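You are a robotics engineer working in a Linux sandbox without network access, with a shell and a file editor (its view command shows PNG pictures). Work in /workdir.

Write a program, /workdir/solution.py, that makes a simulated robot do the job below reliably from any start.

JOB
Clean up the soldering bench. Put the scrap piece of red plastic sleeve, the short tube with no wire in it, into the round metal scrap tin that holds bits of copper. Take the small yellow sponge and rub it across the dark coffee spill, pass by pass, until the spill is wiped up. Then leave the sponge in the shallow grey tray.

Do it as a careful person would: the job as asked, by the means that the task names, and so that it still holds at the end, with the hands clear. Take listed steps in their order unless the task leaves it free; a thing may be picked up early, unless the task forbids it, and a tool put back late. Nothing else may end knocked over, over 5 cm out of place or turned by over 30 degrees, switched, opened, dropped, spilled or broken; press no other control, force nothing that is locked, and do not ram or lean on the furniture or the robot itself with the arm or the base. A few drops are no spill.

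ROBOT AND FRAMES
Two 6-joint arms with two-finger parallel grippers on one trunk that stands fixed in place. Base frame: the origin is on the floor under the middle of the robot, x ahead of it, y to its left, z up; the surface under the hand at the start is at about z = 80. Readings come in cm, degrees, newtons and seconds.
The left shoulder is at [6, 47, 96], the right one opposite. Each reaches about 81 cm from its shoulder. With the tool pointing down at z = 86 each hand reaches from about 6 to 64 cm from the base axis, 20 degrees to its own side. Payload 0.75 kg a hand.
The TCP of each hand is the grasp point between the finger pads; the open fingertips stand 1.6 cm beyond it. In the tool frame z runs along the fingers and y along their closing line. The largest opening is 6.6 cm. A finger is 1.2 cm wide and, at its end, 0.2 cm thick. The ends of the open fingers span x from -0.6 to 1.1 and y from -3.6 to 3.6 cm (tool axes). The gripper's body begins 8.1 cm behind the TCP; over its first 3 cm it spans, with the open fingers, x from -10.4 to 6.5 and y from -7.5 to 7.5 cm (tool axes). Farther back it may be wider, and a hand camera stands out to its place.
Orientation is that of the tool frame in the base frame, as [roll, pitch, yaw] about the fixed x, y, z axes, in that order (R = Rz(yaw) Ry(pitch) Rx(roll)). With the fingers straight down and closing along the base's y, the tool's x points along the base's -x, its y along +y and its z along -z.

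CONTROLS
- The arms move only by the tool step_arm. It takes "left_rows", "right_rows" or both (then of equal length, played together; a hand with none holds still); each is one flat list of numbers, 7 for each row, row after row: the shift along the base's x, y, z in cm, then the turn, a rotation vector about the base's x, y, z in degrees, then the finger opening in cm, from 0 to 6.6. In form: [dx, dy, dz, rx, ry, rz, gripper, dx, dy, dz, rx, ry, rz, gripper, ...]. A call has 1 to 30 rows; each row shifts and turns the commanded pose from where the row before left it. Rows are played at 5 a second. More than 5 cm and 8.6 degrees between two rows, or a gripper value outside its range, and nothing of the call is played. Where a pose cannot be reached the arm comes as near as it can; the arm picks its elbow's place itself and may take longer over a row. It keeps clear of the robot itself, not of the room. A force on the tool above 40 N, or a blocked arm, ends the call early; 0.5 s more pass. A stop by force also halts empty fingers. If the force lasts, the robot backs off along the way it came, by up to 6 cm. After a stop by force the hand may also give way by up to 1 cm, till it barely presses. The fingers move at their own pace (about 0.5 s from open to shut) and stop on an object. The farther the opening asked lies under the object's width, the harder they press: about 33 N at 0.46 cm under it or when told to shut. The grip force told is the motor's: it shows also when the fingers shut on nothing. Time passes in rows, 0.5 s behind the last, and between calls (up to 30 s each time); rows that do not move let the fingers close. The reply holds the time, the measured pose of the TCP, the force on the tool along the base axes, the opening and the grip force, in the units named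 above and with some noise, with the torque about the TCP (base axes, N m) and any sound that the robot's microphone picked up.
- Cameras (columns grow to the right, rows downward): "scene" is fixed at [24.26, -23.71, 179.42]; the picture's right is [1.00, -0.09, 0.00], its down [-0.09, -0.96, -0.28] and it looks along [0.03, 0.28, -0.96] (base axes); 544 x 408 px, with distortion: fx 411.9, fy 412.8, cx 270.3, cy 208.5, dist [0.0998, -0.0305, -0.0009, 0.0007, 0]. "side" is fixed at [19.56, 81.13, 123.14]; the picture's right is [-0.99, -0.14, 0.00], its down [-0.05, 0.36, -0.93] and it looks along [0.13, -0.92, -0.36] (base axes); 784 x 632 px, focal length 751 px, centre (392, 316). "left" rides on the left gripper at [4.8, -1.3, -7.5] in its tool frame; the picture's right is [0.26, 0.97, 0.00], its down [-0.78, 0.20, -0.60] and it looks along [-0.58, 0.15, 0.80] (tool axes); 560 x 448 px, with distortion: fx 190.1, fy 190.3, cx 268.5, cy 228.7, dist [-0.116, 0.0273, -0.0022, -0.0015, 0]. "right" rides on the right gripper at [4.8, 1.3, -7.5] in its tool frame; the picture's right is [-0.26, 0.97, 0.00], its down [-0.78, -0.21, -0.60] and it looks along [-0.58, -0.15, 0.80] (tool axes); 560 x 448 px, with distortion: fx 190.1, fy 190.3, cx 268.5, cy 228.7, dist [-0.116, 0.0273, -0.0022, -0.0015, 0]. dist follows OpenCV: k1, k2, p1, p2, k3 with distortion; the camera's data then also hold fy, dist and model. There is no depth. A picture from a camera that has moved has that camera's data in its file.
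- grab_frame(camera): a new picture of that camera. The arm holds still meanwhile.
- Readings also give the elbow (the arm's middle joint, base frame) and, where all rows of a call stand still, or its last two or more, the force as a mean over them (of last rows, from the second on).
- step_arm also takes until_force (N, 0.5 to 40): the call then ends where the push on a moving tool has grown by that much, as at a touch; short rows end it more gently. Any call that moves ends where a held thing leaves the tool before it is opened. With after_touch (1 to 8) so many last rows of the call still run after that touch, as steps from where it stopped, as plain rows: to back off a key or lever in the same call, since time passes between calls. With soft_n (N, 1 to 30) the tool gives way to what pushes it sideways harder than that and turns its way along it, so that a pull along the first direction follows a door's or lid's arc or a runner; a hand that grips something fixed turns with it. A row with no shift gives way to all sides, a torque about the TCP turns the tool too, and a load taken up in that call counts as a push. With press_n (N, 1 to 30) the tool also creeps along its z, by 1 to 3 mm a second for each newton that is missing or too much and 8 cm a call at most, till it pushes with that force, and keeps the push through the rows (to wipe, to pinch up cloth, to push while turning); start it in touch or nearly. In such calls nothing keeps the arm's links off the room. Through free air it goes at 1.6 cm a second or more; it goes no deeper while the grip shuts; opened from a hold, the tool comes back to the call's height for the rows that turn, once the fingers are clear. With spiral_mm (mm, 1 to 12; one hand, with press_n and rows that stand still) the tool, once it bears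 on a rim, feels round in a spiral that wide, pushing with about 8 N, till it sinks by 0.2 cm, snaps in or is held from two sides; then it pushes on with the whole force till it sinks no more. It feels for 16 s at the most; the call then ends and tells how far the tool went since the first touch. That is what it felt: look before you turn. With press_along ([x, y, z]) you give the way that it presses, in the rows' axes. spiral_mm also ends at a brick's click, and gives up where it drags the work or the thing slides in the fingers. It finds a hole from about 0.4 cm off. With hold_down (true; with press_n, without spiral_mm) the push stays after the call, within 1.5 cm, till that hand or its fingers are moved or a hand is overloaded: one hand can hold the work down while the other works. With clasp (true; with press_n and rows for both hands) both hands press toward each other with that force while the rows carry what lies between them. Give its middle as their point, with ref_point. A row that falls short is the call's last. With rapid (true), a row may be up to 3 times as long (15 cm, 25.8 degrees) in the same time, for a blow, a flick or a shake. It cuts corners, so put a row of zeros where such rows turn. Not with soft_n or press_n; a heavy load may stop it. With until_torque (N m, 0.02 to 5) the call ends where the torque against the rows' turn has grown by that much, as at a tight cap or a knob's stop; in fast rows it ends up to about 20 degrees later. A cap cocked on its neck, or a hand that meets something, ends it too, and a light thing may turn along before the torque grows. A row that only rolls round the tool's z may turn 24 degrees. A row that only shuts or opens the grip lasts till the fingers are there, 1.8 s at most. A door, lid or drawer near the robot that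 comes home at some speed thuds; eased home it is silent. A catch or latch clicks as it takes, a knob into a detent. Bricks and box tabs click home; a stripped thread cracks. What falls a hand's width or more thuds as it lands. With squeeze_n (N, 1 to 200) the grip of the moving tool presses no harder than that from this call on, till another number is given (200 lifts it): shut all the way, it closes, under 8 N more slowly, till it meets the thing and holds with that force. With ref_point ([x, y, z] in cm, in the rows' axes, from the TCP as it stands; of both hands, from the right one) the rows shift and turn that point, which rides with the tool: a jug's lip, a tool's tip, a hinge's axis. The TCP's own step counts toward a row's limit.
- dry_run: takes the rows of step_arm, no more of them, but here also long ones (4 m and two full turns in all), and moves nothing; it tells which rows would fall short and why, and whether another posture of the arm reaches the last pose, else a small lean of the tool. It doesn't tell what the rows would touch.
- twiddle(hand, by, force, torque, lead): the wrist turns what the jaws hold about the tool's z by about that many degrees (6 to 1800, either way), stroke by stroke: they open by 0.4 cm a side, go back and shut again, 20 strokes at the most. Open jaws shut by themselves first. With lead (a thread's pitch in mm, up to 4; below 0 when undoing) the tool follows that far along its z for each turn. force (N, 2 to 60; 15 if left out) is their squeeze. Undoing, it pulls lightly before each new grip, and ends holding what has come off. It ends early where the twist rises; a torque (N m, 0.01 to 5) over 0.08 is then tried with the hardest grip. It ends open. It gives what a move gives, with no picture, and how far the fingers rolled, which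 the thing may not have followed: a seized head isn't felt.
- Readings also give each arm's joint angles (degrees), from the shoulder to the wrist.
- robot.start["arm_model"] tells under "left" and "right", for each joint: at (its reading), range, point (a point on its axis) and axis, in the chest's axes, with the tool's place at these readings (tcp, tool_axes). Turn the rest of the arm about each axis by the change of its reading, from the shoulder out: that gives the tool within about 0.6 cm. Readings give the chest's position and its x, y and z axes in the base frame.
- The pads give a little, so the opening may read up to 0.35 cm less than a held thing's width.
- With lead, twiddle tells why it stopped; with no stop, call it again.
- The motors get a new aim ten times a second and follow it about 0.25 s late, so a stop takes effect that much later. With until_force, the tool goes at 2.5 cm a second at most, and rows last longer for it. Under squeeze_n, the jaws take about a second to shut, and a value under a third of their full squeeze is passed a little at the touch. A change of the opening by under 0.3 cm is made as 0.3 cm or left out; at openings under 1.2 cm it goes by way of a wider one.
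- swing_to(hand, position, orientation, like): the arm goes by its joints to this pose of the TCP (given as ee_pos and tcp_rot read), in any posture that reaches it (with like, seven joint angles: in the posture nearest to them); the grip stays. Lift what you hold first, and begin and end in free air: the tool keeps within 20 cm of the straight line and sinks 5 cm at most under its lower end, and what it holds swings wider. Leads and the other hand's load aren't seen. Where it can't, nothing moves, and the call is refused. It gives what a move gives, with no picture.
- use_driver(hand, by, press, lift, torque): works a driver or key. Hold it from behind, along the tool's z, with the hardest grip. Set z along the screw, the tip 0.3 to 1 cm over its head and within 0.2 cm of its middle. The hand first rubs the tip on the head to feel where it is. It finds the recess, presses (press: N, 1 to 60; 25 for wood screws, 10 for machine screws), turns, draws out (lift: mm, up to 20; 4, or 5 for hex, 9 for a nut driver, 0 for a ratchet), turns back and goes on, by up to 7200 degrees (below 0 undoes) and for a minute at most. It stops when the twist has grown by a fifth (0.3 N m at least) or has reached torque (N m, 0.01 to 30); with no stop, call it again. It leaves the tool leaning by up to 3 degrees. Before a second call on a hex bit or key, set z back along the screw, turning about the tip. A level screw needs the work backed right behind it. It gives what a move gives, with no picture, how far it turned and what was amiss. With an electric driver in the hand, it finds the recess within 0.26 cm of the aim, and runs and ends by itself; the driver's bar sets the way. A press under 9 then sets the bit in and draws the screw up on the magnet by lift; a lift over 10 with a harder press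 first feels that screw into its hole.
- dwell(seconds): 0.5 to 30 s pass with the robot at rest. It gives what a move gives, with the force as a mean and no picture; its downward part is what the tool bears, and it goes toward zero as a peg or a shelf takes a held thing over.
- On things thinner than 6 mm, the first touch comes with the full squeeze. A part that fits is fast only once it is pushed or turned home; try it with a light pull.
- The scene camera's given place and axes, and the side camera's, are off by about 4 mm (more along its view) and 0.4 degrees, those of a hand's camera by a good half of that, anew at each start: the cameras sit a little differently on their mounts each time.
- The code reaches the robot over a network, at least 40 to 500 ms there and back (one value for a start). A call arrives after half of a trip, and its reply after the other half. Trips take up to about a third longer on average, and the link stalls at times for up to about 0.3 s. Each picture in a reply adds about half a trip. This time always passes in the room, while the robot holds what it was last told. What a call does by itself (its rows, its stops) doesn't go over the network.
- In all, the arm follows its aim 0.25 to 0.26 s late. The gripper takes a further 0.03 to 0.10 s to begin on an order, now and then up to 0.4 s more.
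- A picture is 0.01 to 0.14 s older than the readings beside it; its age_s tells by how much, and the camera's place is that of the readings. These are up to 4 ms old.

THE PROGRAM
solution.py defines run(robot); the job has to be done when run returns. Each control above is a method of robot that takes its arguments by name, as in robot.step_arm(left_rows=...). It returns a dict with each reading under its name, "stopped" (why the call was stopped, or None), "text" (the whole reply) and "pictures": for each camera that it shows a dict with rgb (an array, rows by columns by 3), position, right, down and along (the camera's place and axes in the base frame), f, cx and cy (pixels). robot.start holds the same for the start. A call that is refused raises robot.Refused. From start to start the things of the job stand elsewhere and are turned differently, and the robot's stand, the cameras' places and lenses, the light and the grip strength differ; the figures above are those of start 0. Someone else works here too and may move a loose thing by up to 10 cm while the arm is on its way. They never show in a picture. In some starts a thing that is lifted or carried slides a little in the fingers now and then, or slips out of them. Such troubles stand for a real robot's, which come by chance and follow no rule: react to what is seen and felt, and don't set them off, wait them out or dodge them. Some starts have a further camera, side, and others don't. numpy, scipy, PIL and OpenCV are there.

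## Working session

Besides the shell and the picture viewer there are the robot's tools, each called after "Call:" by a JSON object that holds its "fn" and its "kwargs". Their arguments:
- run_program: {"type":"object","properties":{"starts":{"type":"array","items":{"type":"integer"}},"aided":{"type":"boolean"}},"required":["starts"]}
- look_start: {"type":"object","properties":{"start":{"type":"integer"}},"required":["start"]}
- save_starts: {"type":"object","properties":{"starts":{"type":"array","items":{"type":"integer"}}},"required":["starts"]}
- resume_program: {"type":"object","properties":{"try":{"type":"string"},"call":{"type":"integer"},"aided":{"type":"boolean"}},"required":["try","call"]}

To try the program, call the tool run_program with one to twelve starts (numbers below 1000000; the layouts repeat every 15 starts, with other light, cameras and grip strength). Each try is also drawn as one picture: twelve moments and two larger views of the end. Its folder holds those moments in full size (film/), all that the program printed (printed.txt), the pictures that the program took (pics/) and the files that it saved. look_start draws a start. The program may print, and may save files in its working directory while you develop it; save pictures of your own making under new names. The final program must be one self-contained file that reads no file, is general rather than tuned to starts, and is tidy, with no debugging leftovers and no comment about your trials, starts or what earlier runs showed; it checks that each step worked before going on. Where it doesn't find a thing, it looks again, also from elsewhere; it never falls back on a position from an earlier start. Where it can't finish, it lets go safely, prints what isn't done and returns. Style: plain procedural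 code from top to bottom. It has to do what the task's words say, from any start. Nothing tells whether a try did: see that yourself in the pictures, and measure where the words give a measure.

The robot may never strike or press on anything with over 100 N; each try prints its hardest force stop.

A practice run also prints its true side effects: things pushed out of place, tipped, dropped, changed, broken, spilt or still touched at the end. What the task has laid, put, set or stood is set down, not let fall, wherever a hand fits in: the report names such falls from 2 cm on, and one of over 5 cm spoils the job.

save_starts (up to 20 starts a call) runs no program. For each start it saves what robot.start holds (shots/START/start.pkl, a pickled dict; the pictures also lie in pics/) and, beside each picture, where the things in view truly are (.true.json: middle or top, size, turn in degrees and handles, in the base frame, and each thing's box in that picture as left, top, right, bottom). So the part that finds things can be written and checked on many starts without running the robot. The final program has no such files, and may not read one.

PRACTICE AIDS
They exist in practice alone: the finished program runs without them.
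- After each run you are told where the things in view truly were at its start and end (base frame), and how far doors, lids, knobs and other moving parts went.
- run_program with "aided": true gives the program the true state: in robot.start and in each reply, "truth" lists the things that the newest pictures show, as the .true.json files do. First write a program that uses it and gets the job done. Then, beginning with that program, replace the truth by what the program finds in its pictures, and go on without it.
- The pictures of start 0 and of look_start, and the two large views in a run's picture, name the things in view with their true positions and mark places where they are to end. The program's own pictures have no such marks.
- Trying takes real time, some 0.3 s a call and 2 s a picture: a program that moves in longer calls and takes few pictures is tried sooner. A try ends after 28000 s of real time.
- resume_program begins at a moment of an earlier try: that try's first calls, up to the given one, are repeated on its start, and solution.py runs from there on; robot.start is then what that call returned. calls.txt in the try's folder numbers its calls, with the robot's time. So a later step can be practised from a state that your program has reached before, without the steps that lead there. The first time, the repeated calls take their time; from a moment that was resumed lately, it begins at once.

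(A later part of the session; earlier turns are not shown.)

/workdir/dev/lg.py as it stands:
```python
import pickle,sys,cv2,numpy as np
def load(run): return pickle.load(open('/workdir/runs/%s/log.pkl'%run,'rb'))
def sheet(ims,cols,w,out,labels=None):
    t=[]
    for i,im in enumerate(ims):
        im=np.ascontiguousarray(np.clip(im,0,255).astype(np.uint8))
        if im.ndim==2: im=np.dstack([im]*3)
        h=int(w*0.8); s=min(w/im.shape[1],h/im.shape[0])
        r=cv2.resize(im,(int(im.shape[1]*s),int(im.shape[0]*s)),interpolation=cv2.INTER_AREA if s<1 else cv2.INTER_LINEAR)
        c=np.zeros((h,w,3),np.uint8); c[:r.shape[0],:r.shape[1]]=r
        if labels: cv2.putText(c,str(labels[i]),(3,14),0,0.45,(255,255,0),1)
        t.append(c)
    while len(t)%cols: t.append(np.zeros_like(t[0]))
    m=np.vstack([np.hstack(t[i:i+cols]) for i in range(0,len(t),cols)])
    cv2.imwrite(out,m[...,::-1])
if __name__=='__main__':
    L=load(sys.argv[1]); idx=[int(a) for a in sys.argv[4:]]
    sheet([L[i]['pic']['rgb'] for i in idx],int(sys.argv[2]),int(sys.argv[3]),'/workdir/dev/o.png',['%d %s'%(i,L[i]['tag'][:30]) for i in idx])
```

Call:
{"fn": "run_program", "kwargs": {"starts": [2,3,6,7,8,10,13,15,26,34,54,42], "aided": true}}

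```text
start 2: the program ran to its end; ended at 298 s after 202 calls; force stops 0; side effects: none; picture: runs/012_start2/film.png
truly, at the start (base frame, cm): insulating sleeve middle [30.3, -8.4, 80.7], turned 44.0 degrees; scrap tin middle [45.5, -20.6, 82.5], turned -155.0 degrees; tip sponge middle [57.0, 19.0, 80.9]; cooling tray middle [38.0, 28.0, 83.0], turned 0.0 degrees; copper cable lug middle [45.0, -19.5, 80.9], turned -155.0 degrees; copper cable lug middle [46.0, -21.7, 80.9], turned -155.0 degrees; unstripped lead middle [56.2, -25.0, 80.8], turned -92.0 degrees; circuit board middle [57.1, -8.0, 80.7], turned -90.0 degrees; unstripped lead middle [59.9, -25.2, 80.8], turned -90.0 degrees; circuit board middle [56.9, 3.1, 80.7], turned -89.0 degrees; sample bench second drawer middle [40.2, -18.3, 66.6], slid to 0.0 (shut 0.0, open 32.0); unstripped lead middle [64.0, -25.1, 80.8], turned -89.0 degrees; stripped lead middle [64.5, -6.0, 80.8], turned -87.0 degrees; unstripped lead middle [67.9, -25.1, 80.8], turned -94.0 degrees; terminated lead middle [56.0, -45.1, 80.8], turned -89.0 degrees; sample bench first drawer middle [40.2, 31.3, 66.6], slid to 0.0 (shut 0.0, open 32.0)
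truly, at the end (base frame, cm): insulating sleeve middle [45.2, -20.7, 81.6], turned 30.0 degrees; scrap tin middle [45.5, -20.6, 82.5], turned -155.0 degrees; tip sponge middle [38.0, 27.7, 83.2]; cooling tray middle [37.5, 28.3, 83.0], turned -4.0 degrees; long-nose pliers middle [33.8, 50.3, 80.7], turned -82.0 degrees; terminated lead middle [56.0, -45.1, 80.8], turned -89.0 degrees; ribbon jumper middle [55.8, -64.9, 80.4], turned -91.0 degrees
truly, parts that move: sample bench second drawer slides from 0 (shut) to 320 (open) mm: 0 at the start, 0 to 0 on the way, 0 at the end; sample bench first drawer slides from 0 (shut) to 320 (open) mm: 0 at the start, 0 to 0 on the way, 0 at the end; ultrasonic splicer emergency stop slides from 0 (shut) to 8 (open) mm: 0 at the start, 0 to 0 on the way, 0 at the end; soldering station temp dial turns from 0 (shut) to 140 (open) degrees: 70 at the start, 70 to 70 on the way, 70 at the end; soldering station power switch turns from -7 (shut) to 7 (open) degrees: -7 at the start, -7 to -7 on the way, -7 at the end

start 3: the program ran to its end; ended at 328 s after 207 calls; force stops 0; side effects: none; picture: runs/012_start3/film.png
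truly, at the start (base frame, cm): insulating sleeve middle [44.0, -28.0, 80.7], turned -169.0 degrees; scrap tin middle [30.2, -31.9, 82.5], turned -146.0 degrees; tip sponge middle [52.0, 14.0, 80.9]; cooling tray middle [33.0, 23.0, 83.0], turned 0.0 degrees; circuit board middle [51.9, -1.9, 80.7], turned -89.0 degrees; copper cable lug middle [29.5, -30.9, 80.9], turned -146.0 degrees; copper cable lug middle [30.8, -32.9, 80.9], turned -146.0 degrees; circuit board middle [52.1, -13.0, 80.7], turned -90.0 degrees; unstripped lead middle [51.2, -30.0, 80.8], turned -92.0 degrees; stripped lead middle [59.5, -11.0, 80.8], turned -87.0 degrees; unstripped lead middle [54.9, -30.2, 80.8], turned -90.0 degrees; unstripped lead middle [59.0, -30.1, 80.8], turned -89.0 degrees; soldering iron cord middle [70.8, 10.1, 81.0]; unstripped lead middle [62.9, -30.1, 80.8], turned -94.0 degrees; brass wool tip cleaner middle [69.0, -9.0, 81.6], turned -90.0 degrees
truly, at the end (base frame, cm): insulating sleeve middle [29.9, -31.9, 81.2], turned -145.0 degrees; scrap tin middle [30.2, -31.9, 82.5], turned -146.0 degrees; tip sponge middle [32.7, 22.6, 83.2]; cooling tray middle [32.7, 23.3, 83.0], turned -1.0 degrees; long-nose pliers middle [28.8, 45.3, 80.7], turned -82.0 degrees; copper cable lug middle [30.8, -32.9, 80.9], turned -146.0 degrees; copper cable lug middle [29.1, -30.7, 80.9], turned -146.0 degrees; terminated lead middle [51.0, -50.1, 80.8], turned -89.0 degrees; ultrasonic splicer emergency stop middle [27.0, 85.0, 85.8], slid to 0.0 (shut 0.0, open 0.8); terminated lead middle [55.2, -50.0, 80.8], turned -92.0 degrees; terminated lead middle [58.9, -50.2, 80.8], turned -88.0 degrees; ribbon jumper middle [55.1, -70.1, 80.4], turned -86.0 degrees
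truly, parts that move: ultrasonic splicer emergency stop slides from 0 (shut) to 8 (open) mm: 0 at the start, 0 to 0 on the way, 0 at the end; soldering station temp dial turns from 0 (shut) to 140 (open) degrees: 70 at the start, 70 to 70 on the way, 70 at the end; soldering station power switch turns from -7 (shut) to 7 (open) degrees: -7 at the start, -7 to -7 on the way, -7 at the end

start 6: the program ran to its end; ended at 314 s after 200 calls; force stops 0; side effects: none; picture: runs/012_start6/film.png
truly, at the start (base frame, cm): insulating sleeve middle [31.3, -10.5, 80.7], turned 28.0 degrees; scrap tin middle [34.0, -36.4, 82.5], turned -49.0 degrees; tip sponge middle [52.0, 14.0, 80.9]; cooling tray middle [33.0, 23.0, 83.0], turned 0.0 degrees; copper cable lug middle [34.9, -35.6, 80.9], turned -49.0 degrees; copper cable lug middle [33.1, -37.2, 80.9], turned -49.0 degrees; circuit board middle [52.1, -13.0, 80.7], turned -90.0 degrees; unstripped lead middle [51.2, -30.0, 80.8], turned -92.0 degrees; circuit board middle [51.9, -1.9, 80.7], turned -89.0 degrees; unstripped lead middle [54.9, -30.2, 80.8], turned -90.0 degrees; unstripped lead middle [59.0, -30.1, 80.8], turned -89.0 degrees; stripped lead middle [59.5, -11.0, 80.8], turned -87.0 degrees
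truly, at the end (base frame, cm): insulating sleeve middle [34.3, -37.1, 81.4], turned 34.0 degrees; scrap tin middle [34.0, -36.4, 82.5], turned -49.0 degrees; tip sponge middle [33.5, 23.4, 83.2]; cooling tray middle [32.6, 23.3, 83.0], turned 0.0 degrees; long-nose pliers middle [28.8, 45.3, 80.7], turned -82.0 degrees; copper cable lug middle [33.1, -37.2, 80.9], turned -49.0 degrees; copper cable lug middle [34.8, -35.7, 80.9], turned -49.0 degrees; terminated lead middle [51.0, -50.1, 80.8], turned -89.0 degrees; ultrasonic splicer emergency stop middle [27.0, 85.0, 85.8], slid to 0.0 (shut 0.0, open 0.8); terminated lead middle [55.2, -50.0, 80.8], turned -92.0 degrees; ribbon jumper middle [50.8, -69.9, 80.4], turned -91.0 degrees; terminated lead middle [58.9, -50.2, 80.8], turned -88.0 degrees
truly, parts that move: ultrasonic splicer emergency stop slides from 0 (shut) to 8 (open) mm: 0 at the start, 0 to 0 on the way, 0 at the end; soldering station temp dial turns from 0 (shut) to 140 (open) degrees: 70 at the start, 70 to 70 on the way, 70 at the end; soldering station power switch turns from -7 (shut) to 7 (open) degrees: -7 at the start, -7 to -7 on the way, -7 at the end

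start 7: the program ran to its end; ended at 332 s after 200 calls; force stops 0; side effects: none; picture: runs/012_start7/film.png
truly, at the start (base frame, cm): insulating sleeve middle [29.3, -4.9, 80.7], turned 130.0 degrees; scrap tin middle [32.7, -32.5, 82.5], turned 115.0 degrees; tip sponge middle [57.0, 19.0, 80.9]; cooling tray middle [38.0, 28.0, 83.0], turned 0.0 degrees; circuit board middle [56.9, 3.1, 80.7], turned -89.0 degrees; copper cable lug middle [33.8, -31.9, 80.9], turned 115.0 degrees; copper cable lug middle [31.6, -33.0, 80.9], turned 115.0 degrees; sample bench first drawer middle [40.2, 31.3, 66.6], slid to 0.0 (shut 0.0, open 32.0); long-nose pliers middle [33.8, 50.3, 80.7], turned -82.0 degrees; circuit board middle [57.1, -8.0, 80.7], turned -90.0 degrees; unstripped lead middle [56.2, -25.0, 80.8], turned -92.0 degrees; stripped lead middle [64.5, -6.0, 80.8], turned -87.0 degrees
truly, at the end (base frame, cm): insulating sleeve middle [32.2, -31.8, 81.4], turned 30.0 degrees; scrap tin middle [32.7, -32.5, 82.5], turned 115.0 degrees; tip sponge middle [37.0, 27.9, 83.2]; cooling tray middle [37.8, 28.1, 83.0], turned 0.0 degrees; long-nose pliers middle [33.8, 50.3, 80.7], turned -82.0 degrees; copper cable lug middle [31.5, -33.0, 80.9], turned 116.0 degrees; copper cable lug middle [33.8, -31.9, 80.9], turned 116.0 degrees; terminated lead middle [56.0, -45.1, 80.8], turned -89.0 degrees; ribbon jumper middle [55.8, -64.9, 80.4], turned -91.0 degrees
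truly, parts that move: sample bench first drawer slides from 0 (shut) to 320 (open) mm: 0 at the start, 0 to 0 on the way, 0 at the end; ultrasonic splicer emergency stop slides from 0 (shut) to 8 (open) mm: 0 at the start, 0 to 0 on the way, 0 at the end; sample bench second drawer slides from 0 (shut) to 320 (open) mm: 0 at the start, 0 to 0 on the way, 0 at the end; soldering station temp dial turns from 0 (shut) to 140 (open) degrees: 70 at the start, 70 to 70 on the way, 70 at the end; soldering station power switch turns from -7 (shut) to 7 (open) degrees: -7 at the start, -7 to -7 on the way, -7 at the end

start 8: the program ran to its end; ended at 302 s after 203 calls; force stops 0; side effects: none; picture: runs/012_start8/film.png
truly, at the start (base frame, cm): insulating sleeve middle [37.3, -13.3, 80.7], turned 145.0 degrees; scrap tin middle [32.5, -26.3, 82.5], turned -36.0 degrees; tip sponge middle [52.0, 19.0, 80.9]; cooling tray middle [33.0, 28.0, 83.0], turned 0.0 degrees; circuit board middle [51.9, 3.1, 80.7], turned -89.0 degrees; copper cable lug middle [33.2, -25.4, 80.9], turned -36.0 degrees; copper cable lug middle [31.8, -27.3, 80.9], turned -36.0 degrees; circuit board middle [52.1, -8.0, 80.7], turned -90.0 degrees; unstripped lead middle [51.2, -25.0, 80.8], turned -92.0 degrees; stripped lead middle [59.5, -6.0, 80.8], turned -87.0 degrees; unstripped lead middle [54.9, -25.2, 80.8], turned -90.0 degrees; unstripped lead middle [59.0, -25.1, 80.8], turned -89.0 degrees; soldering iron cord middle [70.8, 15.1, 81.0]
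truly, at the end (base frame, cm): insulating sleeve middle [31.9, -26.0, 82.1], turned -141.0 degrees; scrap tin middle [32.5, -26.3, 82.5], turned -36.0 degrees; tip sponge middle [32.8, 27.8, 83.2]; cooling tray middle [32.7, 28.3, 83.0], turned -1.0 degrees; long-nose pliers middle [28.8, 50.3, 80.7], turned -82.0 degrees; copper cable lug middle [31.8, -27.3, 80.9], turned -36.0 degrees; copper cable lug middle [33.1, -25.5, 80.9], turned -35.0 degrees; terminated lead middle [51.0, -45.1, 80.8], turned -89.0 degrees; ribbon jumper middle [50.8, -64.9, 80.4], turned -91.0 degrees; terminated lead middle [55.2, -45.0, 80.8], turned -92.0 degrees; ribbon jumper middle [55.1, -65.1, 80.4], turned -86.0 degrees; terminated lead middle [58.9, -45.2, 80.8], turned -88.0 degrees; gland nut middle [52.0, -78.0, 84.5], turned -80.0 degrees
truly, parts that move: soldering station temp dial turns from 0 (shut) to 140 (open) degrees: 70 at the start, 70 to 70 on the way, 70 at the end; soldering station power switch turns from -7 (shut) to 7 (open) degrees: -7 at the start, -7 to -7 on the way, -7 at the end

start 10: the program ran to its end; ended at 316 s after 197 calls; force stops 0; side effects: none; picture: runs/012_start10/film.png
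truly, at the start (base frame, cm): insulating sleeve middle [33.6, -21.8, 80.7], turned 89.0 degrees; scrap tin middle [37.3, -33.6, 82.5], turned -98.0 degrees; tip sponge middle [52.0, 19.0, 80.9]; cooling tray middle [33.0, 28.0, 83.0], turned 0.0 degrees; copper cable lug middle [36.1, -33.5, 80.9], turned -98.0 degrees; circuit board middle [52.1, -8.0, 80.7], turned -90.0 degrees; copper cable lug middle [38.5, -33.8, 80.9], turned -98.0 degrees; circuit board middle [51.9, 3.1, 80.7], turned -89.0 degrees; unstripped lead middle [51.2, -25.0, 80.8], turned -92.0 degrees; unstripped lead middle [54.9, -25.2, 80.8], turned -90.0 degrees; stripped lead middle [59.5, -6.0, 80.8], turned -87.0 degrees
truly, at the end (base frame, cm): insulating sleeve middle [36.7, -33.7, 81.9], turned 17.0 degrees; scrap tin middle [37.3, -33.6, 82.5], turned -98.0 degrees; tip sponge middle [33.4, 27.8, 83.2]; cooling tray middle [32.7, 28.2, 83.0], turned -1.0 degrees; long-nose pliers middle [28.8, 50.3, 80.7], turned -82.0 degrees; copper cable lug middle [35.7, -33.3, 80.9], turned -98.0 degrees; copper cable lug middle [38.5, -33.8, 80.9], turned -98.0 degrees; terminated lead middle [51.0, -45.1, 80.8], turned -90.0 degrees; ribbon jumper middle [50.8, -64.9, 80.4], turned -91.0 degrees; terminated lead middle [55.2, -45.0, 80.8], turned -92.0 degrees; ribbon jumper middle [55.1, -65.1, 80.4], turned -86.0 degrees; terminated lead middle [58.9, -45.2, 80.8], turned -88.0 degrees
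truly, parts that move: ultrasonic splicer emergency stop slides from 0 (shut) to 8 (open) mm: 0 at the start, 0 to 0 on the way, 0 at the end; soldering station temp dial turns from 0 (shut) to 140 (open) degrees: 70 at the start, 70 to 70 on the way, 70 at the end; soldering station power switch turns from -7 (shut) to 7 (open) degrees: -7 at the start, -7 to -7 on the way, -7 at the end

start 13: the program ran to its end; ended at 372 s after 208 calls; force stops 0; side effects: none; picture: runs/012_start13/film.png
truly, at the start (base frame, cm): insulating sleeve middle [24.1, -9.5, 80.7], turned -5.0 degrees; scrap tin middle [33.5, -13.0, 82.5], turned 171.0 degrees; tip sponge middle [52.0, 19.0, 80.9]; cooling tray middle [33.0, 28.0, 83.0], turned 0.0 degrees; copper cable lug middle [33.6, -11.8, 80.9], turned 171.0 degrees; copper cable lug middle [33.3, -14.2, 80.9], turned 171.0 degrees; circuit board middle [52.1, -8.0, 80.7], turned -90.0 degrees; circuit board middle [51.9, 3.1, 80.7], turned -89.0 degrees; unstripped lead middle [51.2, -25.0, 80.8], turned -92.0 degrees; stripped lead middle [59.5, -6.0, 80.8], turned -87.0 degrees; unstripped lead middle [54.9, -25.2, 80.8], turned -90.0 degrees; unstripped lead middle [59.0, -25.1, 80.8], turned -89.0 degrees; sample bench second drawer middle [35.2, -18.3, 66.6], slid to 0.0 (shut 0.0, open 32.0); unstripped lead middle [62.9, -25.1, 80.8], turned -94.0 degrees; brass wool tip cleaner middle [69.0, -4.0, 81.6], turned -90.0 degrees; long-nose pliers middle [28.8, 50.3, 80.7], turned -82.0 degrees
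truly, at the end (base frame, cm): insulating sleeve middle [33.3, -13.6, 81.9], turned 54.0 degrees; scrap tin middle [33.5, -13.0, 82.5], turned 171.0 degrees; tip sponge middle [33.6, 28.2, 83.2]; cooling tray middle [32.8, 28.1, 83.0], turned -1.0 degrees; long-nose pliers middle [28.8, 50.3, 80.7], turned -82.0 degrees; terminated lead middle [51.0, -45.1, 80.8], turned -90.0 degrees; ribbon jumper middle [50.8, -64.9, 80.4], turned -91.0 degrees; terminated lead middle [55.2, -45.0, 80.8], turned -92.0 degrees; ribbon jumper middle [55.1, -65.1, 80.4], turned -86.0 degrees; gland nut middle [52.0, -78.0, 84.5], turned -80.0 degrees; terminated lead middle [58.9, -45.2, 80.8], turned -88.0 degrees
truly, parts that move: sample bench second drawer slides from 0 (shut) to 320 (open) mm: 0 at the start, 0 to 0 on the way, 0 at the end; ultrasonic splicer emergency stop slides from 0 (shut) to 8 (open) mm: 0 at the start, 0 to 0 on the way, 0 at the end; soldering station temp dial turns from 0 (shut) to 140 (open) degrees: 70 at the start, 70 to 70 on the way, 70 at the end; sample bench first drawer slides from 0 (shut) to 320 (open) mm: 0 at the start, 0 to 0 on the way, 0 at the end; soldering station power switch turns from -7 (shut) to 7 (open) degrees: -7 at the start, -7 to -7 on the way, -7 at the end

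start 15: the program ran to its end; ended at 321 s after 200 calls; force stops 0; side effects: none; picture: runs/012_start15/film.png
truly, at the start (base frame, cm): insulating sleeve middle [43.6, -22.6, 80.7], turned -60.0 degrees; scrap tin middle [29.9, -26.8, 82.5], turned 165.0 degrees; tip sponge middle [52.0, 19.0, 80.9]; cooling tray middle [33.0, 28.0, 83.0], turned 0.0 degrees; copper cable lug middle [30.1, -25.6, 80.9], turned 165.0 degrees; copper cable lug middle [29.5, -28.0, 80.9], turned 165.0 degrees; unstripped lead middle [51.2, -25.0, 80.8], turned -92.0 degrees; circuit board middle [52.1, -8.0, 80.7], turned -90.0 degrees; unstripped lead middle [54.9, -25.2, 80.8], turned -90.0 degrees; circuit board middle [51.9, 3.1, 80.7], turned -89.0 degrees; unstripped lead middle [59.0, -25.1, 80.8], turned -89.0 degrees; stripped lead middle [59.5, -6.0, 80.8], turned -87.0 degrees; unstripped lead middle [62.9, -25.1, 80.8], turned -94.0 degrees; terminated lead middle [51.0, -45.1, 80.8], turned -90.0 degrees; terminated lead middle [55.2, -45.0, 80.8], turned -92.0 degrees; brass wool tip cleaner middle [69.0, -4.0, 81.6], turned -90.0 degrees
truly, at the end (base frame, cm): insulating sleeve middle [29.5, -27.2, 82.0], turned -139.0 degrees; scrap tin middle [29.9, -26.8, 82.5], turned 166.0 degrees; tip sponge middle [33.2, 28.0, 83.2]; cooling tray middle [32.5, 28.3, 83.0], turned 0.0 degrees; long-nose pliers middle [28.8, 50.3, 80.7], turned -82.0 degrees; copper cable lug middle [29.5, -28.1, 80.9], turned 166.0 degrees; copper cable lug middle [30.2, -25.6, 80.9], turned 166.0 degrees; terminated lead middle [51.0, -45.1, 80.8], turned -90.0 degrees; ribbon jumper middle [50.8, -64.9, 80.4], turned -91.0 degrees; terminated lead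 middle [55.2, -45.0, 80.8], turned -92.0 degrees; ribbon jumper middle [55.1, -65.1, 80.4], turned -86.0 degrees; gland nut middle [52.0, -78.0, 84.5], turned -80.0 degrees
truly, parts that move: ultrasonic splicer emergency stop slides from 0 (shut) to 8 (open) mm: 0 at the start, 0 to 0 on the way, 0 at the end; soldering station temp dial turns from 0 (shut) to 140 (open) degrees: 70 at the start, 70 to 70 on the way, 70 at the end; soldering station power switch turns from -7 (shut) to 7 (open) degrees: -7 at the start, -7 to -7 on the way, -7 at the end

start 26: the program ran to its end; ended at 316 s after 202 calls; force stops 0; side effects: none; picture: runs/012_start26/film.png
truly, at the start (base frame, cm): insulating sleeve middle [46.7, -2.0, 80.7], turned -94.0 degrees; scrap tin middle [41.2, -23.6, 82.5], turned 167.0 degrees; tip sponge middle [57.0, 24.0, 80.9]; cooling tray middle [38.0, 33.0, 83.0], turned 0.0 degrees; copper cable lug middle [41.4, -22.4, 80.9], turned 167.0 degrees; copper cable lug middle [40.9, -24.8, 80.9], turned 167.0 degrees; circuit board middle [57.1, -3.0, 80.7], turned -90.0 degrees; unstripped lead middle [56.2, -20.0, 80.8], turned -92.0 degrees; circuit board middle [56.9, 8.1, 80.7], turned -89.0 degrees; unstripped lead middle [59.9, -20.2, 80.8], turned -90.0 degrees; long-nose pliers middle [33.8, 55.3, 80.7], turned -82.0 degrees; stripped lead middle [64.5, -1.0, 80.8], turned -87.0 degrees; unstripped lead middle [64.0, -20.1, 80.8], turned -89.0 degrees; hot air wand middle [77.0, 41.0, 85.6], turned 0.0 degrees; soldering iron cord middle [75.8, 20.1, 81.0]; unstripped lead middle [67.9, -20.1, 80.8], turned -94.0 degrees
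truly, at the end (base frame, cm): insulating sleeve middle [40.0, -24.0, 81.9], turned -143.0 degrees; scrap tin middle [40.5, -23.9, 82.5], turned 166.0 degrees; tip sponge middle [38.1, 32.5, 83.2]; cooling tray middle [37.5, 33.2, 83.0], turned -1.0 degrees; long-nose pliers middle [33.8, 55.3, 80.7], turned -82.0 degrees; copper cable lug middle [40.8, -25.3, 80.9], turned 167.0 degrees; ribbon jumper middle [55.8, -59.9, 80.4], turned -91.0 degrees; copper cable lug middle [40.8, -22.6, 80.9], turned 164.0 degrees; terminated lead middle [56.0, -40.1, 80.8], turned -90.0 degrees
truly, parts that move: soldering station temp dial turns from 0 (shut) to 140 (open) degrees: 70 at the start, 70 to 70 on the way, 70 at the end; soldering station power switch turns from -7 (shut) to 7 (open) degrees: -7 at the start, -7 to -7 on the way, -7 at the end

start 34: the program ran to its end; ended at 350 s after 203 calls; force stops 0; side effects: none; picture: runs/012_start34/film.png
truly, at the start (base frame, cm): insulating sleeve middle [38.6, -11.6, 80.7], turned -22.0 degrees; scrap tin middle [26.5, -28.6, 82.5], turned 174.0 degrees; tip sponge middle [52.0, 14.0, 80.9]; cooling tray middle [33.0, 23.0, 83.0], turned 0.0 degrees; insulating tape roll middle [31.0, 24.0, 80.9], turned -147.0 degrees; copper cable lug middle [26.6, -27.4, 80.9], turned 174.0 degrees; copper cable lug middle [26.3, -29.8, 80.9], turned 174.0 degrees; circuit board middle [51.9, -1.9, 80.7], turned -89.0 degrees; sample bench first drawer middle [35.2, 26.2, 66.6], slid to 0.0 (shut 0.0, open 32.0); long-nose pliers middle [28.8, 45.3, 80.7], turned -82.0 degrees; circuit board middle [52.1, -13.0, 80.7], turned -90.0 degrees; unstripped lead middle [51.2, -30.0, 80.8],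 turned -92.0 degrees; stripped lead middle [59.5, -11.0, 80.8], turned -87.0 degrees; hot air wand middle [72.0, 31.0, 85.6], turned 0.0 degrees; soldering iron cord middle [70.8, 10.1, 81.0]; unstripped lead middle [54.9, -30.2, 80.8], turned -90.0 degrees
truly, at the end (base frame, cm): insulating sleeve middle [26.2, -29.0, 81.9], turned 38.0 degrees; scrap tin middle [26.5, -28.6, 82.5], turned 174.0 degrees; tip sponge middle [31.4, 23.2, 83.2]; cooling tray middle [32.8, 23.3, 83.0], turned -1.0 degrees; long-nose pliers middle [28.8, 45.3, 80.7], turned -82.0 degrees; copper cable lug middle [26.3, -30.0, 80.9], turned 174.0 degrees; copper cable lug middle [26.6, -27.4, 80.9], turned 174.0 degrees; terminated lead middle [51.0, -50.1, 80.8], turned -90.0 degrees; insulating tape roll middle [31.0, 24.0, 80.9], turned -147.0 degrees; terminated lead middle [55.2, -50.0, 80.8], turned -92.0 degrees; ribbon jumper middle [50.8, -69.9, 80.4], turned -91.0 degrees; terminated lead middle [58.9, -50.2, 80.8], turned -88.0 degrees
truly, parts that move: sample bench first drawer slides from 0 (shut) to 320 (open) mm: 0 at the start, 0 to 0 on the way, 0 at the end; ultrasonic splicer emergency stop slides from 0 (shut) to 8 (open) mm: 0 at the start, 0 to 0 on the way, 0 at the end; sample bench second drawer slides from 0 (shut) to 320 (open) mm: 0 at the start, 0 to 0 on the way, 0 at the end; soldering station temp dial turns from 0 (shut) to 140 (open) degrees: 70 at the start, 70 to 70 on the way, 70 at the end

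start 54: the program ran to its end; ended at 417 s after 269 calls; force stops 0; side effects: none; picture: runs/012_start54/film.png
truly, at the start (base frame, cm): insulating sleeve middle [26.4, -5.8, 80.7], turned 133.0 degrees; scrap tin middle [36.9, -17.4, 82.5], turned 48.0 degrees; tip sponge middle [52.0, 24.0, 80.9]; cooling tray middle [33.0, 33.0, 83.0], turned 0.0 degrees; copper cable lug middle [36.0, -16.6, 80.9], turned 48.0 degrees; copper cable lug middle [37.8, -18.2, 80.9], turned 48.0 degrees; circuit board middle [52.1, -3.0, 80.7], turned -90.0 degrees; circuit board middle [51.9, 8.1, 80.7], turned -89.0 degrees; unstripped lead middle [51.2, -20.0, 80.8], turned -92.0 degrees; unstripped lead middle [54.9, -20.2, 80.8], turned -90.0 degrees; stripped lead middle [59.5, -1.0, 80.8], turned -87.0 degrees; unstripped lead middle [59.0, -20.1, 80.8], turned -89.0 degrees
truly, at the end (base frame, cm): insulating sleeve middle [36.7, -17.5, 81.6], turned 50.0 degrees; scrap tin middle [36.9, -17.4, 82.5], turned 48.0 degrees; tip sponge middle [33.2, 33.9, 83.2]; cooling tray middle [32.9, 33.0, 83.0], turned 1.0 degrees; long-nose pliers middle [28.8, 55.3, 80.7], turned -82.0 degrees; ribbon jumper middle [50.8, -59.9, 80.4], turned -91.0 degrees; terminated lead middle [51.0, -40.1, 80.8], turned -90.0 degrees; gland nut middle [52.0, -73.0, 84.5], turned -80.0 degrees; ribbon jumper middle [55.1, -60.1, 80.4], turned -86.0 degrees; cable gland middle [52.0, -73.0, 81.7], turned -80.0 degrees; terminated lead middle [55.2, -40.0, 80.8], turned -92.0 degrees; sample bench third drawer middle [35.2, -62.8, 66.6], slid to 0.0 (shut 0.0, open 32.0); copper cable lug middle [37.8, -18.2, 80.9], turned 48.0 degrees
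truly, parts that move: soldering station temp dial turns from 0 (shut) to 140 (open) degrees: 70 at the start, 70 to 70 on the way, 70 at the end; soldering station power switch turns from -7 (shut) to 7 (open) degrees: -7 at the start, -7 to -7 on the way, -7 at the end; sample bench third drawer slides from 0 (shut) to 320 (open) mm: 0 at the start, 0 to 0 on the way, 0 at the end
STOP 205 use_sponge>wipe_spill>rub>steer stopped in row 5 (left hand): the held thing left the tool; the comman

start 42: the program ran to its end; ended at 319 s after 216 calls; force stops 0; side effects: none; picture: runs/012_start42/film.png
truly, at the start (base frame, cm): insulating sleeve middle [44.0, -9.6, 80.7], turned -58.0 degrees; scrap tin middle [27.7, -12.5, 82.5], turned 53.0 degrees; tip sponge middle [52.0, 19.0, 80.9]; cooling tray middle [33.0, 28.0, 83.0], turned 0.0 degrees; copper cable lug middle [26.8, -11.8, 80.9], turned 53.0 degrees; copper cable lug middle [28.7, -13.2, 80.9], turned 53.0 degrees; insulating tape roll middle [31.0, 29.0, 80.9], turned -147.0 degrees; circuit board middle [52.1, -8.0, 80.7], turned -90.0 degrees; unstripped lead middle [51.2, -25.0, 80.8], turned -92.0 degrees; circuit board middle [51.9, 3.1, 80.7], turned -89.0 degrees; unstripped lead middle [54.9, -25.2, 80.8], turned -90.0 degrees; stripped lead middle [59.5, -6.0, 80.8], turned -87.0 degrees; unstripped lead middle [59.0, -25.1, 80.8], turned -89.0 degrees; long-nose pliers middle [28.8, 50.3, 80.7], turned -82.0 degrees
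truly, at the end (base frame, cm): insulating sleeve middle [27.7, -12.6, 81.7], turned -126.0 degrees; scrap tin middle [27.7, -12.5, 82.5], turned 53.0 degrees; tip sponge middle [32.9, 28.1, 83.2]; cooling tray middle [32.6, 28.3, 83.0], turned 0.0 degrees; long-nose pliers middle [28.8, 50.3, 80.7], turned -82.0 degrees; insulating tape roll middle [31.0, 29.0, 80.9], turned -147.0 degrees; terminated lead middle [51.0, -45.1, 80.8], turned -90.0 degrees; ribbon jumper middle [50.8, -64.9, 80.4], turned -91.0 degrees; terminated lead middle [55.2, -45.0, 80.8], turned -92.0 degrees; ribbon jumper middle [55.1, -65.1, 80.4], turned -86.0 degrees; ultrasonic splicer emergency stop middle [27.0, 90.0, 85.8], slid to 0.0 (shut 0.0, open 0.8)
truly, parts that move: ultrasonic splicer emergency stop slides from 0 (shut) to 8 (open) mm: 0 at the start, 0 to 0 on the way, 0 at the end; soldering station temp dial turns from 0 (shut) to 140 (open) degrees: 70 at the start, 70 to 70 on the way, 70 at the end; soldering station power switch turns from -7 (shut) to 7 (open) degrees: -7 at the start, -7 to -7 on the way, -7 at the end
```

```bash
cd /workdir && cat dev/endview.py && python3 dev/endview.py 012; for s in 2 3 6 7 8 10 13 15 26 34 54 42; do echo -n "$s: "; grep -a spill_remains runs/012_start$s/trace.txt | awk '{printf "%s ", $2}'; echo " | left-tool stops: $(grep -ac 'left the tool' runs/012_start$s/trace.txt)"; done
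```

```text
import sys,glob,json; sys.path.insert(0,'/workdir/dev')
from lg import *
from clean import *
def pic(f):
    p=json.load(open(f[:-4]+'.json')); p=p.get('camera',p) if isinstance(p.get('camera'),dict) else p
    p['rgb']=cv2.imread(f)[...,::-1]; return p
ims=[];lab=[]
runs=sorted(glob.glob('/workdir/runs/%s*'%sys.argv[1]),key=lambda r:int(r.split('start')[1]))
for r in runs:
    fs=sorted(glob.glob(r+'/pics/*_scene.png'),key=lambda f:int(f.split('/')[-1].split('_')[0]))
    a,b=[top_view(pic(f),((20,48),(-42,46)),81,0.2)['rgb'][::-1,::-1] for f in (fs[1],fs[-1])]
    g=130/np.median(a[...,1]); im=np.ascontiguousarray(np.clip(np.vstack([a[::2,::2].repeat(2,1)[:,:440] if 0 else b])*g*0.8,0,255).astype(np.uint8))
    sp=find_spill(pic(fs[1]),BENCH_AREA)
    if sp: cv2.circle(im,(int((46-sp['centre'][1])/0.2),int((48-sp['centre'][0])/0.2)),36,(255,255,255),1)
    cv2.putText(im,r.split('_')[-1],(3,14),0,0.45,(255,255,0),1); ims.append(im)
while len(ims)%3: ims.append(ims[0]*0)
cv2.imwrite('/workdir/dev/o.png',np.vstack([np.hstack(ims[i:i+3]) for i in range(0,len(ims),3)])[...,::-1])
2: 4736 0 0  | left-tool stops: 0
3: 5062 0 0  | left-tool stops: 8
6: 4573 0 0  | left-tool stops: 4
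7: 4768 0 0  | left-tool stops: 0
8: 4721 0 0  | left-tool stops: 1
10: 4950 0 0  | left-tool stops: 0
13: 4525 0 0  | left-tool stops: 1
15: 4423 0 0  | left-tool stops: 0
26: 4812 0 0  | left-tool stops: 3
34: 4037 0 0  | left-tool stops: 0
54: 4364 0 0 0  | left-tool stops: 3
42: 4601 0 0  | left-tool stops: 7
```

View /workdir/dev/o.png

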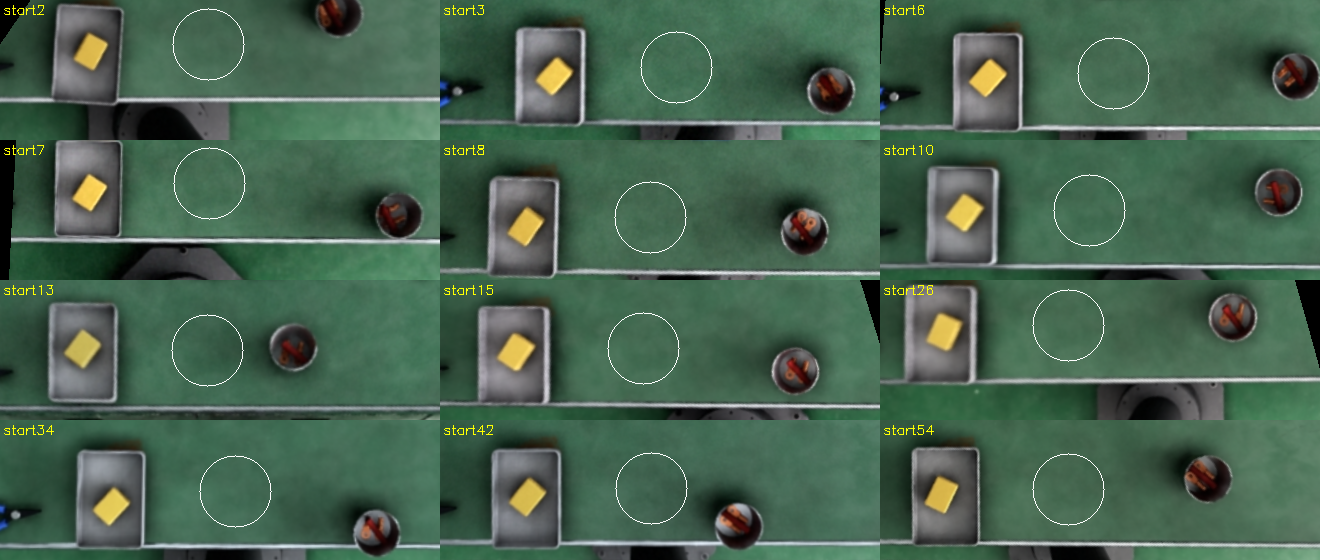

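```bash
cd /workdir && cat dev/tv.sh; bash dev/tv.sh runs/012_start54 196 232 210
```

```text
# usage: tv.sh run from to
awk -v a=$2 -v b=$3 '/^[0-9]/{n=$1} n>=a&&n<=b' /workdir/runs/$1/trace.txt | sed -e 's/scrap_sleeve>//; s/use_sponge>//; s/>steer//; s/, /,/g; s/stopped in row/STOP/' | cut -c1-${4:-190}awk: fatal: cannot open file `/workdir/runs/runs/012_start54/trace.txt' for reading: No such file or directory
```

```bash
cd /workdir && grep -an "set_in_tin\|find_tin\|let_go" runs/012_start26/trace.txt | head -40 | cut -c1-220; grep -a truth runs/012_start26/trace.txt | head -12 | cut -c1-250
```

```text
6:     find_tin {'centre': [41.4, -24.2], 'red_area': 0.0}
41:30 t39 scrap_sleeve>set_in_tin>carry>travel>rise>steer r d [-0.03, -0.03, 1.55] tip [46.87, -2.45, 90.25] [179.8, 18.5, -93.4] F [3.7, 4.9, -6.4] o 1.29 g 10.0  
42:31 t42 scrap_sleeve>set_in_tin>carry>travel>glide>steer r d [-5.8, -21.46, -0.41] tip [41.44, -23.92, 92.04] [-180.0, 15.7, -146.7] F [13.4, 8.9, -0.6] o 1.29 g 9.9  
43:32 t43 scrap_sleeve>set_in_tin>carry>travel>glide>steer r d [-0.03, -0.26, -2.22] tip [41.5, -24.25, 91.34] [178.3, 15.9, -148.1] F [1.0, 1.8, 7.3] o 1.29 g 10.5  
44:33 t44 scrap_sleeve>set_in_tin>carry>travel>glide>steer r d [-0.1, 0.1, -1.52] tip [41.2, -24.22, 89.61] [177.7, 13.5, -147.9] F [-7.2, -3.5, 0.2] o 1.29 g 9.4  
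48:     find_tin {'centre': [40.8, -24.4], 'red_area': 11.74}
49:35 t45 scrap_sleeve>set_in_tin>lower>steer r d [-0.15, 0.01, -1.68] tip [41.23, -24.22, 88.09] [177.6, 13.5, -148.0] F [2.0, 1.1, 5.9] o 1.29 g 10.2  
50:36 t46 scrap_sleeve>set_in_tin>lower>steer r d [-0.17, 0.01, -1.28] tip [41.11, -24.31, 86.84] [177.7, 13.7, -148.0] F [1.3, 0.8, 7.0] o 1.29 g 9.8  
54:     find_tin {'centre': [40.75, -24.44], 'red_area': 11.59}
55:38 t48 scrap_sleeve>set_in_tin>lower>steer r d [-0.06, 0.09, -2.24] tip [41.12, -24.22, 84.55] [177.8, 13.7, -148.0] F [2.7, 0.9, 6.7] o 1.29 g 10.1  
56:39 t49 scrap_sleeve>set_in_tin>lower>steer r d [-0.06, 0.02, -0.87] tip [41.05, -24.24, 83.74] [177.9, 13.8, -147.8] F [1.9, 0.2, 6.7] o 1.29 g 10.3  
57:40 t50 scrap_sleeve>set_in_tin>lower>steer r d [-0.01, 0.03, -0.63] tip [41.0, -24.24, 82.99] [178.0, 13.3, -147.6] F [-1.4, -0.6, 5.5] o 1.29 g 10.4  
58:41 t51 scrap_sleeve>set_in_tin>feel_down r d [0.0, 0.0, -0.2] tip [41.07, -24.15, 82.83] [178.0, 13.5, -147.5] F [1.3, 0.5, 6.5] o 1.29 g 10.2  
59:42 t52 scrap_sleeve>set_in_tin>feel_down r d [0.0, 0.0, -0.2] tip [41.02, -24.17, 82.68] [178.0, 13.5, -147.5] F [3.1, 1.7, 7.0] o 1.29 g 9.7  
60:43 t52 scrap_sleeve>set_in_tin>feel_down r d [0.0, 0.0, -0.2] tip [41.02, -24.15, 82.39] [178.0, 13.4, -147.4] F [1.2, 0.7, 6.6] o 1.29 g 10.5  
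61:44 t53 scrap_sleeve>set_in_tin>feel_down r d [0.0, 0.0, -0.2] tip [41.06, -24.13, 82.22] [178.0, 13.4, -147.4] F [2.3, 0.9, 7.3] o 1.29 g 9.8  
62:45 t54 scrap_sleeve>set_in_tin>feel_down r d [0.0, 0.0, -0.2] tip [41.0, -24.17, 82.06] [178.0, 13.5, -147.5] F [2.6, 0.4, 6.4] o 1.29 g 10.1  
63:46 t55 scrap_sleeve>set_in_tin>feel_down r d [0.0, 0.0, -0.2] tip [41.02, -24.16, 81.87] [178.0, 13.4, -147.4] F [1.8, 0.0, 7.3] o 1.29 g 9.6  
64:47 t56 scrap_sleeve>set_in_tin>feel_down r d [0.0, 0.0, -0.2] tip [41.04, -24.15, 81.69] [178.0, 13.5, -147.4] F [2.2, 1.3, 6.8] o 1.29 g 9.8  
65:48 t57 scrap_sleeve>set_in_tin>feel_down r d [0.0, 0.0, -0.2] tip [41.0, -24.17, 81.55] [178.0, 13.5, -147.5] F [3.2, 1.7, 6.4] o 1.29 g 10.4  
66:49 t58 scrap_sleeve>set_in_tin>feel_down r d [0.0, 0.0, -0.2] tip [41.08, -24.13, 81.51] [178.0, 13.8, -147.4] F [-0.2, 0.1, 9.7] o 1.29 g 10.0  
67:50 t59 scrap_sleeve>set_in_tin>feel_down r d [0.0, 0.0, -0.2] tip [41.13, -24.07, 81.4] [178.0, 14.0, -147.4] F [0.5, 0.8, 12.0] o 1.31 g 10.5  
68:51 t60 scrap_sleeve>set_in_tin>feel_down r d [0.0, 0.0, 0.8] tip [40.96, -24.16, 81.34] [178.0, 13.5, -147.4] F [-0.3, -0.6, -0.5] o 1.31 g 10.3  
70:     set_in_tin True
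71:52 t61 scrap_sleeve>let_go>grip r d [0.0, 0.0, 0.0] tip [40.92, -24.21, 81.34] [178.1, 13.3, -147.4] F [2.4, -1.1, 1.4] o 2.28 g 0.0  
72:53 t64 scrap_sleeve>let_go>rise>steer r d [0.0, 0.0, 14.36] tip [40.77, -24.27, 94.25] [178.0, 11.2, -147.4] F [1.5, -0.5, -9.0] o 2.3 g 0.0  
73:54 t65 scrap_sleeve>let_go>rise>steer r d [0.07, 0.02, 1.44] tip [40.86, -24.21, 95.76] [178.1, 12.6, -147.4] F [1.3, 0.6, -8.5] o 2.3 g 0.2  
77:     find_tin {'centre': [40.7, -24.5], 'red_area': 6.91}
84:     find_tin {'centre': [40.7, -24.5], 'red_area': 6.89}
257:199 t310 use_sponge>let_go>grip l d [0.0, 0.0, 0.0] tip [38.37, 32.38, 83.72] [-180.0, 14.6, 154.1] F [3.8, -0.9, -6.7] o 5.77 g 0.0  
258:200 t313 use_sponge>let_go>rise>steer l d [0.0, 0.0, 12.07] tip [38.71, 32.2, 95.57] [-179.8, 14.5, 154.1] F [2.0, 0.2, -9.9] o 5.77 g 0.1  
     truth [('sleeve', [46.7, -2.0, 80.7], -94.0, 0), ('tin', [41.2, -23.6, 82.5], 167.0, 0), ('sponge', [57.0, 24.0, 80.9], None, None), ('tray', [38.0, 33.0, 83.0], 0.0, 0)]
     truth [('sleeve', [46.7, -2.0, 80.7], -94.0, 0), ('tin', [41.2, -23.6, 82.5], 167.0, 0), ('sponge', [57.0, 24.0, 80.9], None, None), ('tray', [38.0, 33.0, 83.0], 0.0, 0)]
     truth [('sleeve', [46.7, -2.0, 80.7], -94.0, 0), ('tin', [41.2, -23.6, 82.5], 167.0, 0), ('sponge', [57.0, 24.0, 80.9], None, None), ('tray', [38.0, 33.0, 83.0], 0.0, 0)]
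     truth [('sleeve', [46.7, -2.0, 80.7], -94.0, 0), ('tin', [41.2, -23.6, 82.5], 167.0, 0), ('sponge', [57.0, 24.0, 80.9], None, None), ('tray', [38.0, 33.0, 83.0], 0.0, 0)]
     truth [('sleeve', [41.2, -23.8, 90.2], -147.0, 1), ('tin', [41.2, -23.6, 82.5], 167.0, 0), ('sponge', [57.0, 24.0, 80.9], None, None), ('tray', [38.0, 33.0, 83.0], 0.0, 0)]
     truth [('sleeve', [41.0, -23.8, 87.3], -147.0, 1), ('tin', [41.2, -23.6, 82.5], 167.0, 0), ('sponge', [57.0, 24.0, 80.9], None, None), ('tray', [38.0, 33.0, 83.0], 0.0, 0)]
     truth [('sleeve', [40.0, -24.0, 81.9], -143.0, 15), ('tin', [40.5, -23.9, 82.5], 166.0, 0), ('sponge', [57.0, 24.0, 80.9], None, None), ('tray', [38.0, 33.0, 83.0], 0.0, 0)]
     truth [('sleeve', [40.0, -24.0, 81.9], -143.0, 15), ('tin', [40.5, -23.9, 82.5], 166.0, 0), ('sponge', [57.0, 24.0, 80.9], None, None), ('tray', [38.0, 33.0, 83.0], 0.0, 0)]
     truth [('sleeve', [40.0, -24.0, 81.9], -143.0, 15), ('tin', [40.5, -23.9, 82.5], 166.0, 0), ('sponge', [57.0, 24.0, 80.9], None, None), ('tray', [38.0, 33.0, 83.0], 0.0, 0)]
     truth [('sleeve', [40.0, -24.0, 81.9], -143.0, 15), ('tin', [40.5, -23.9, 82.5], 166.0, 0), ('sponge', [57.0, 24.0, 80.9], None, None), ('tray', [38.0, 33.0, 83.0], 0.0, 0)]
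     truth [('sleeve', [40.0, -24.0, 81.9], -143.0, 15), ('tin', [40.5, -23.9, 82.5], 166.0, 0), ('sponge', [57.0, 24.0, 80.9], None, None), ('tray', [38.0, 33.0, 83.0], 0.0, 0)]
     truth [('sleeve', [40.0, -24.0, 81.9], -143.0, 15), ('tin', [40.5, -23.9, 82.5], 166.0, 0), ('sponge', [57.0, 23.9, 88.9], None, None), ('tray', [38.0, 33.0, 83.0], 0.0, 0)]
```

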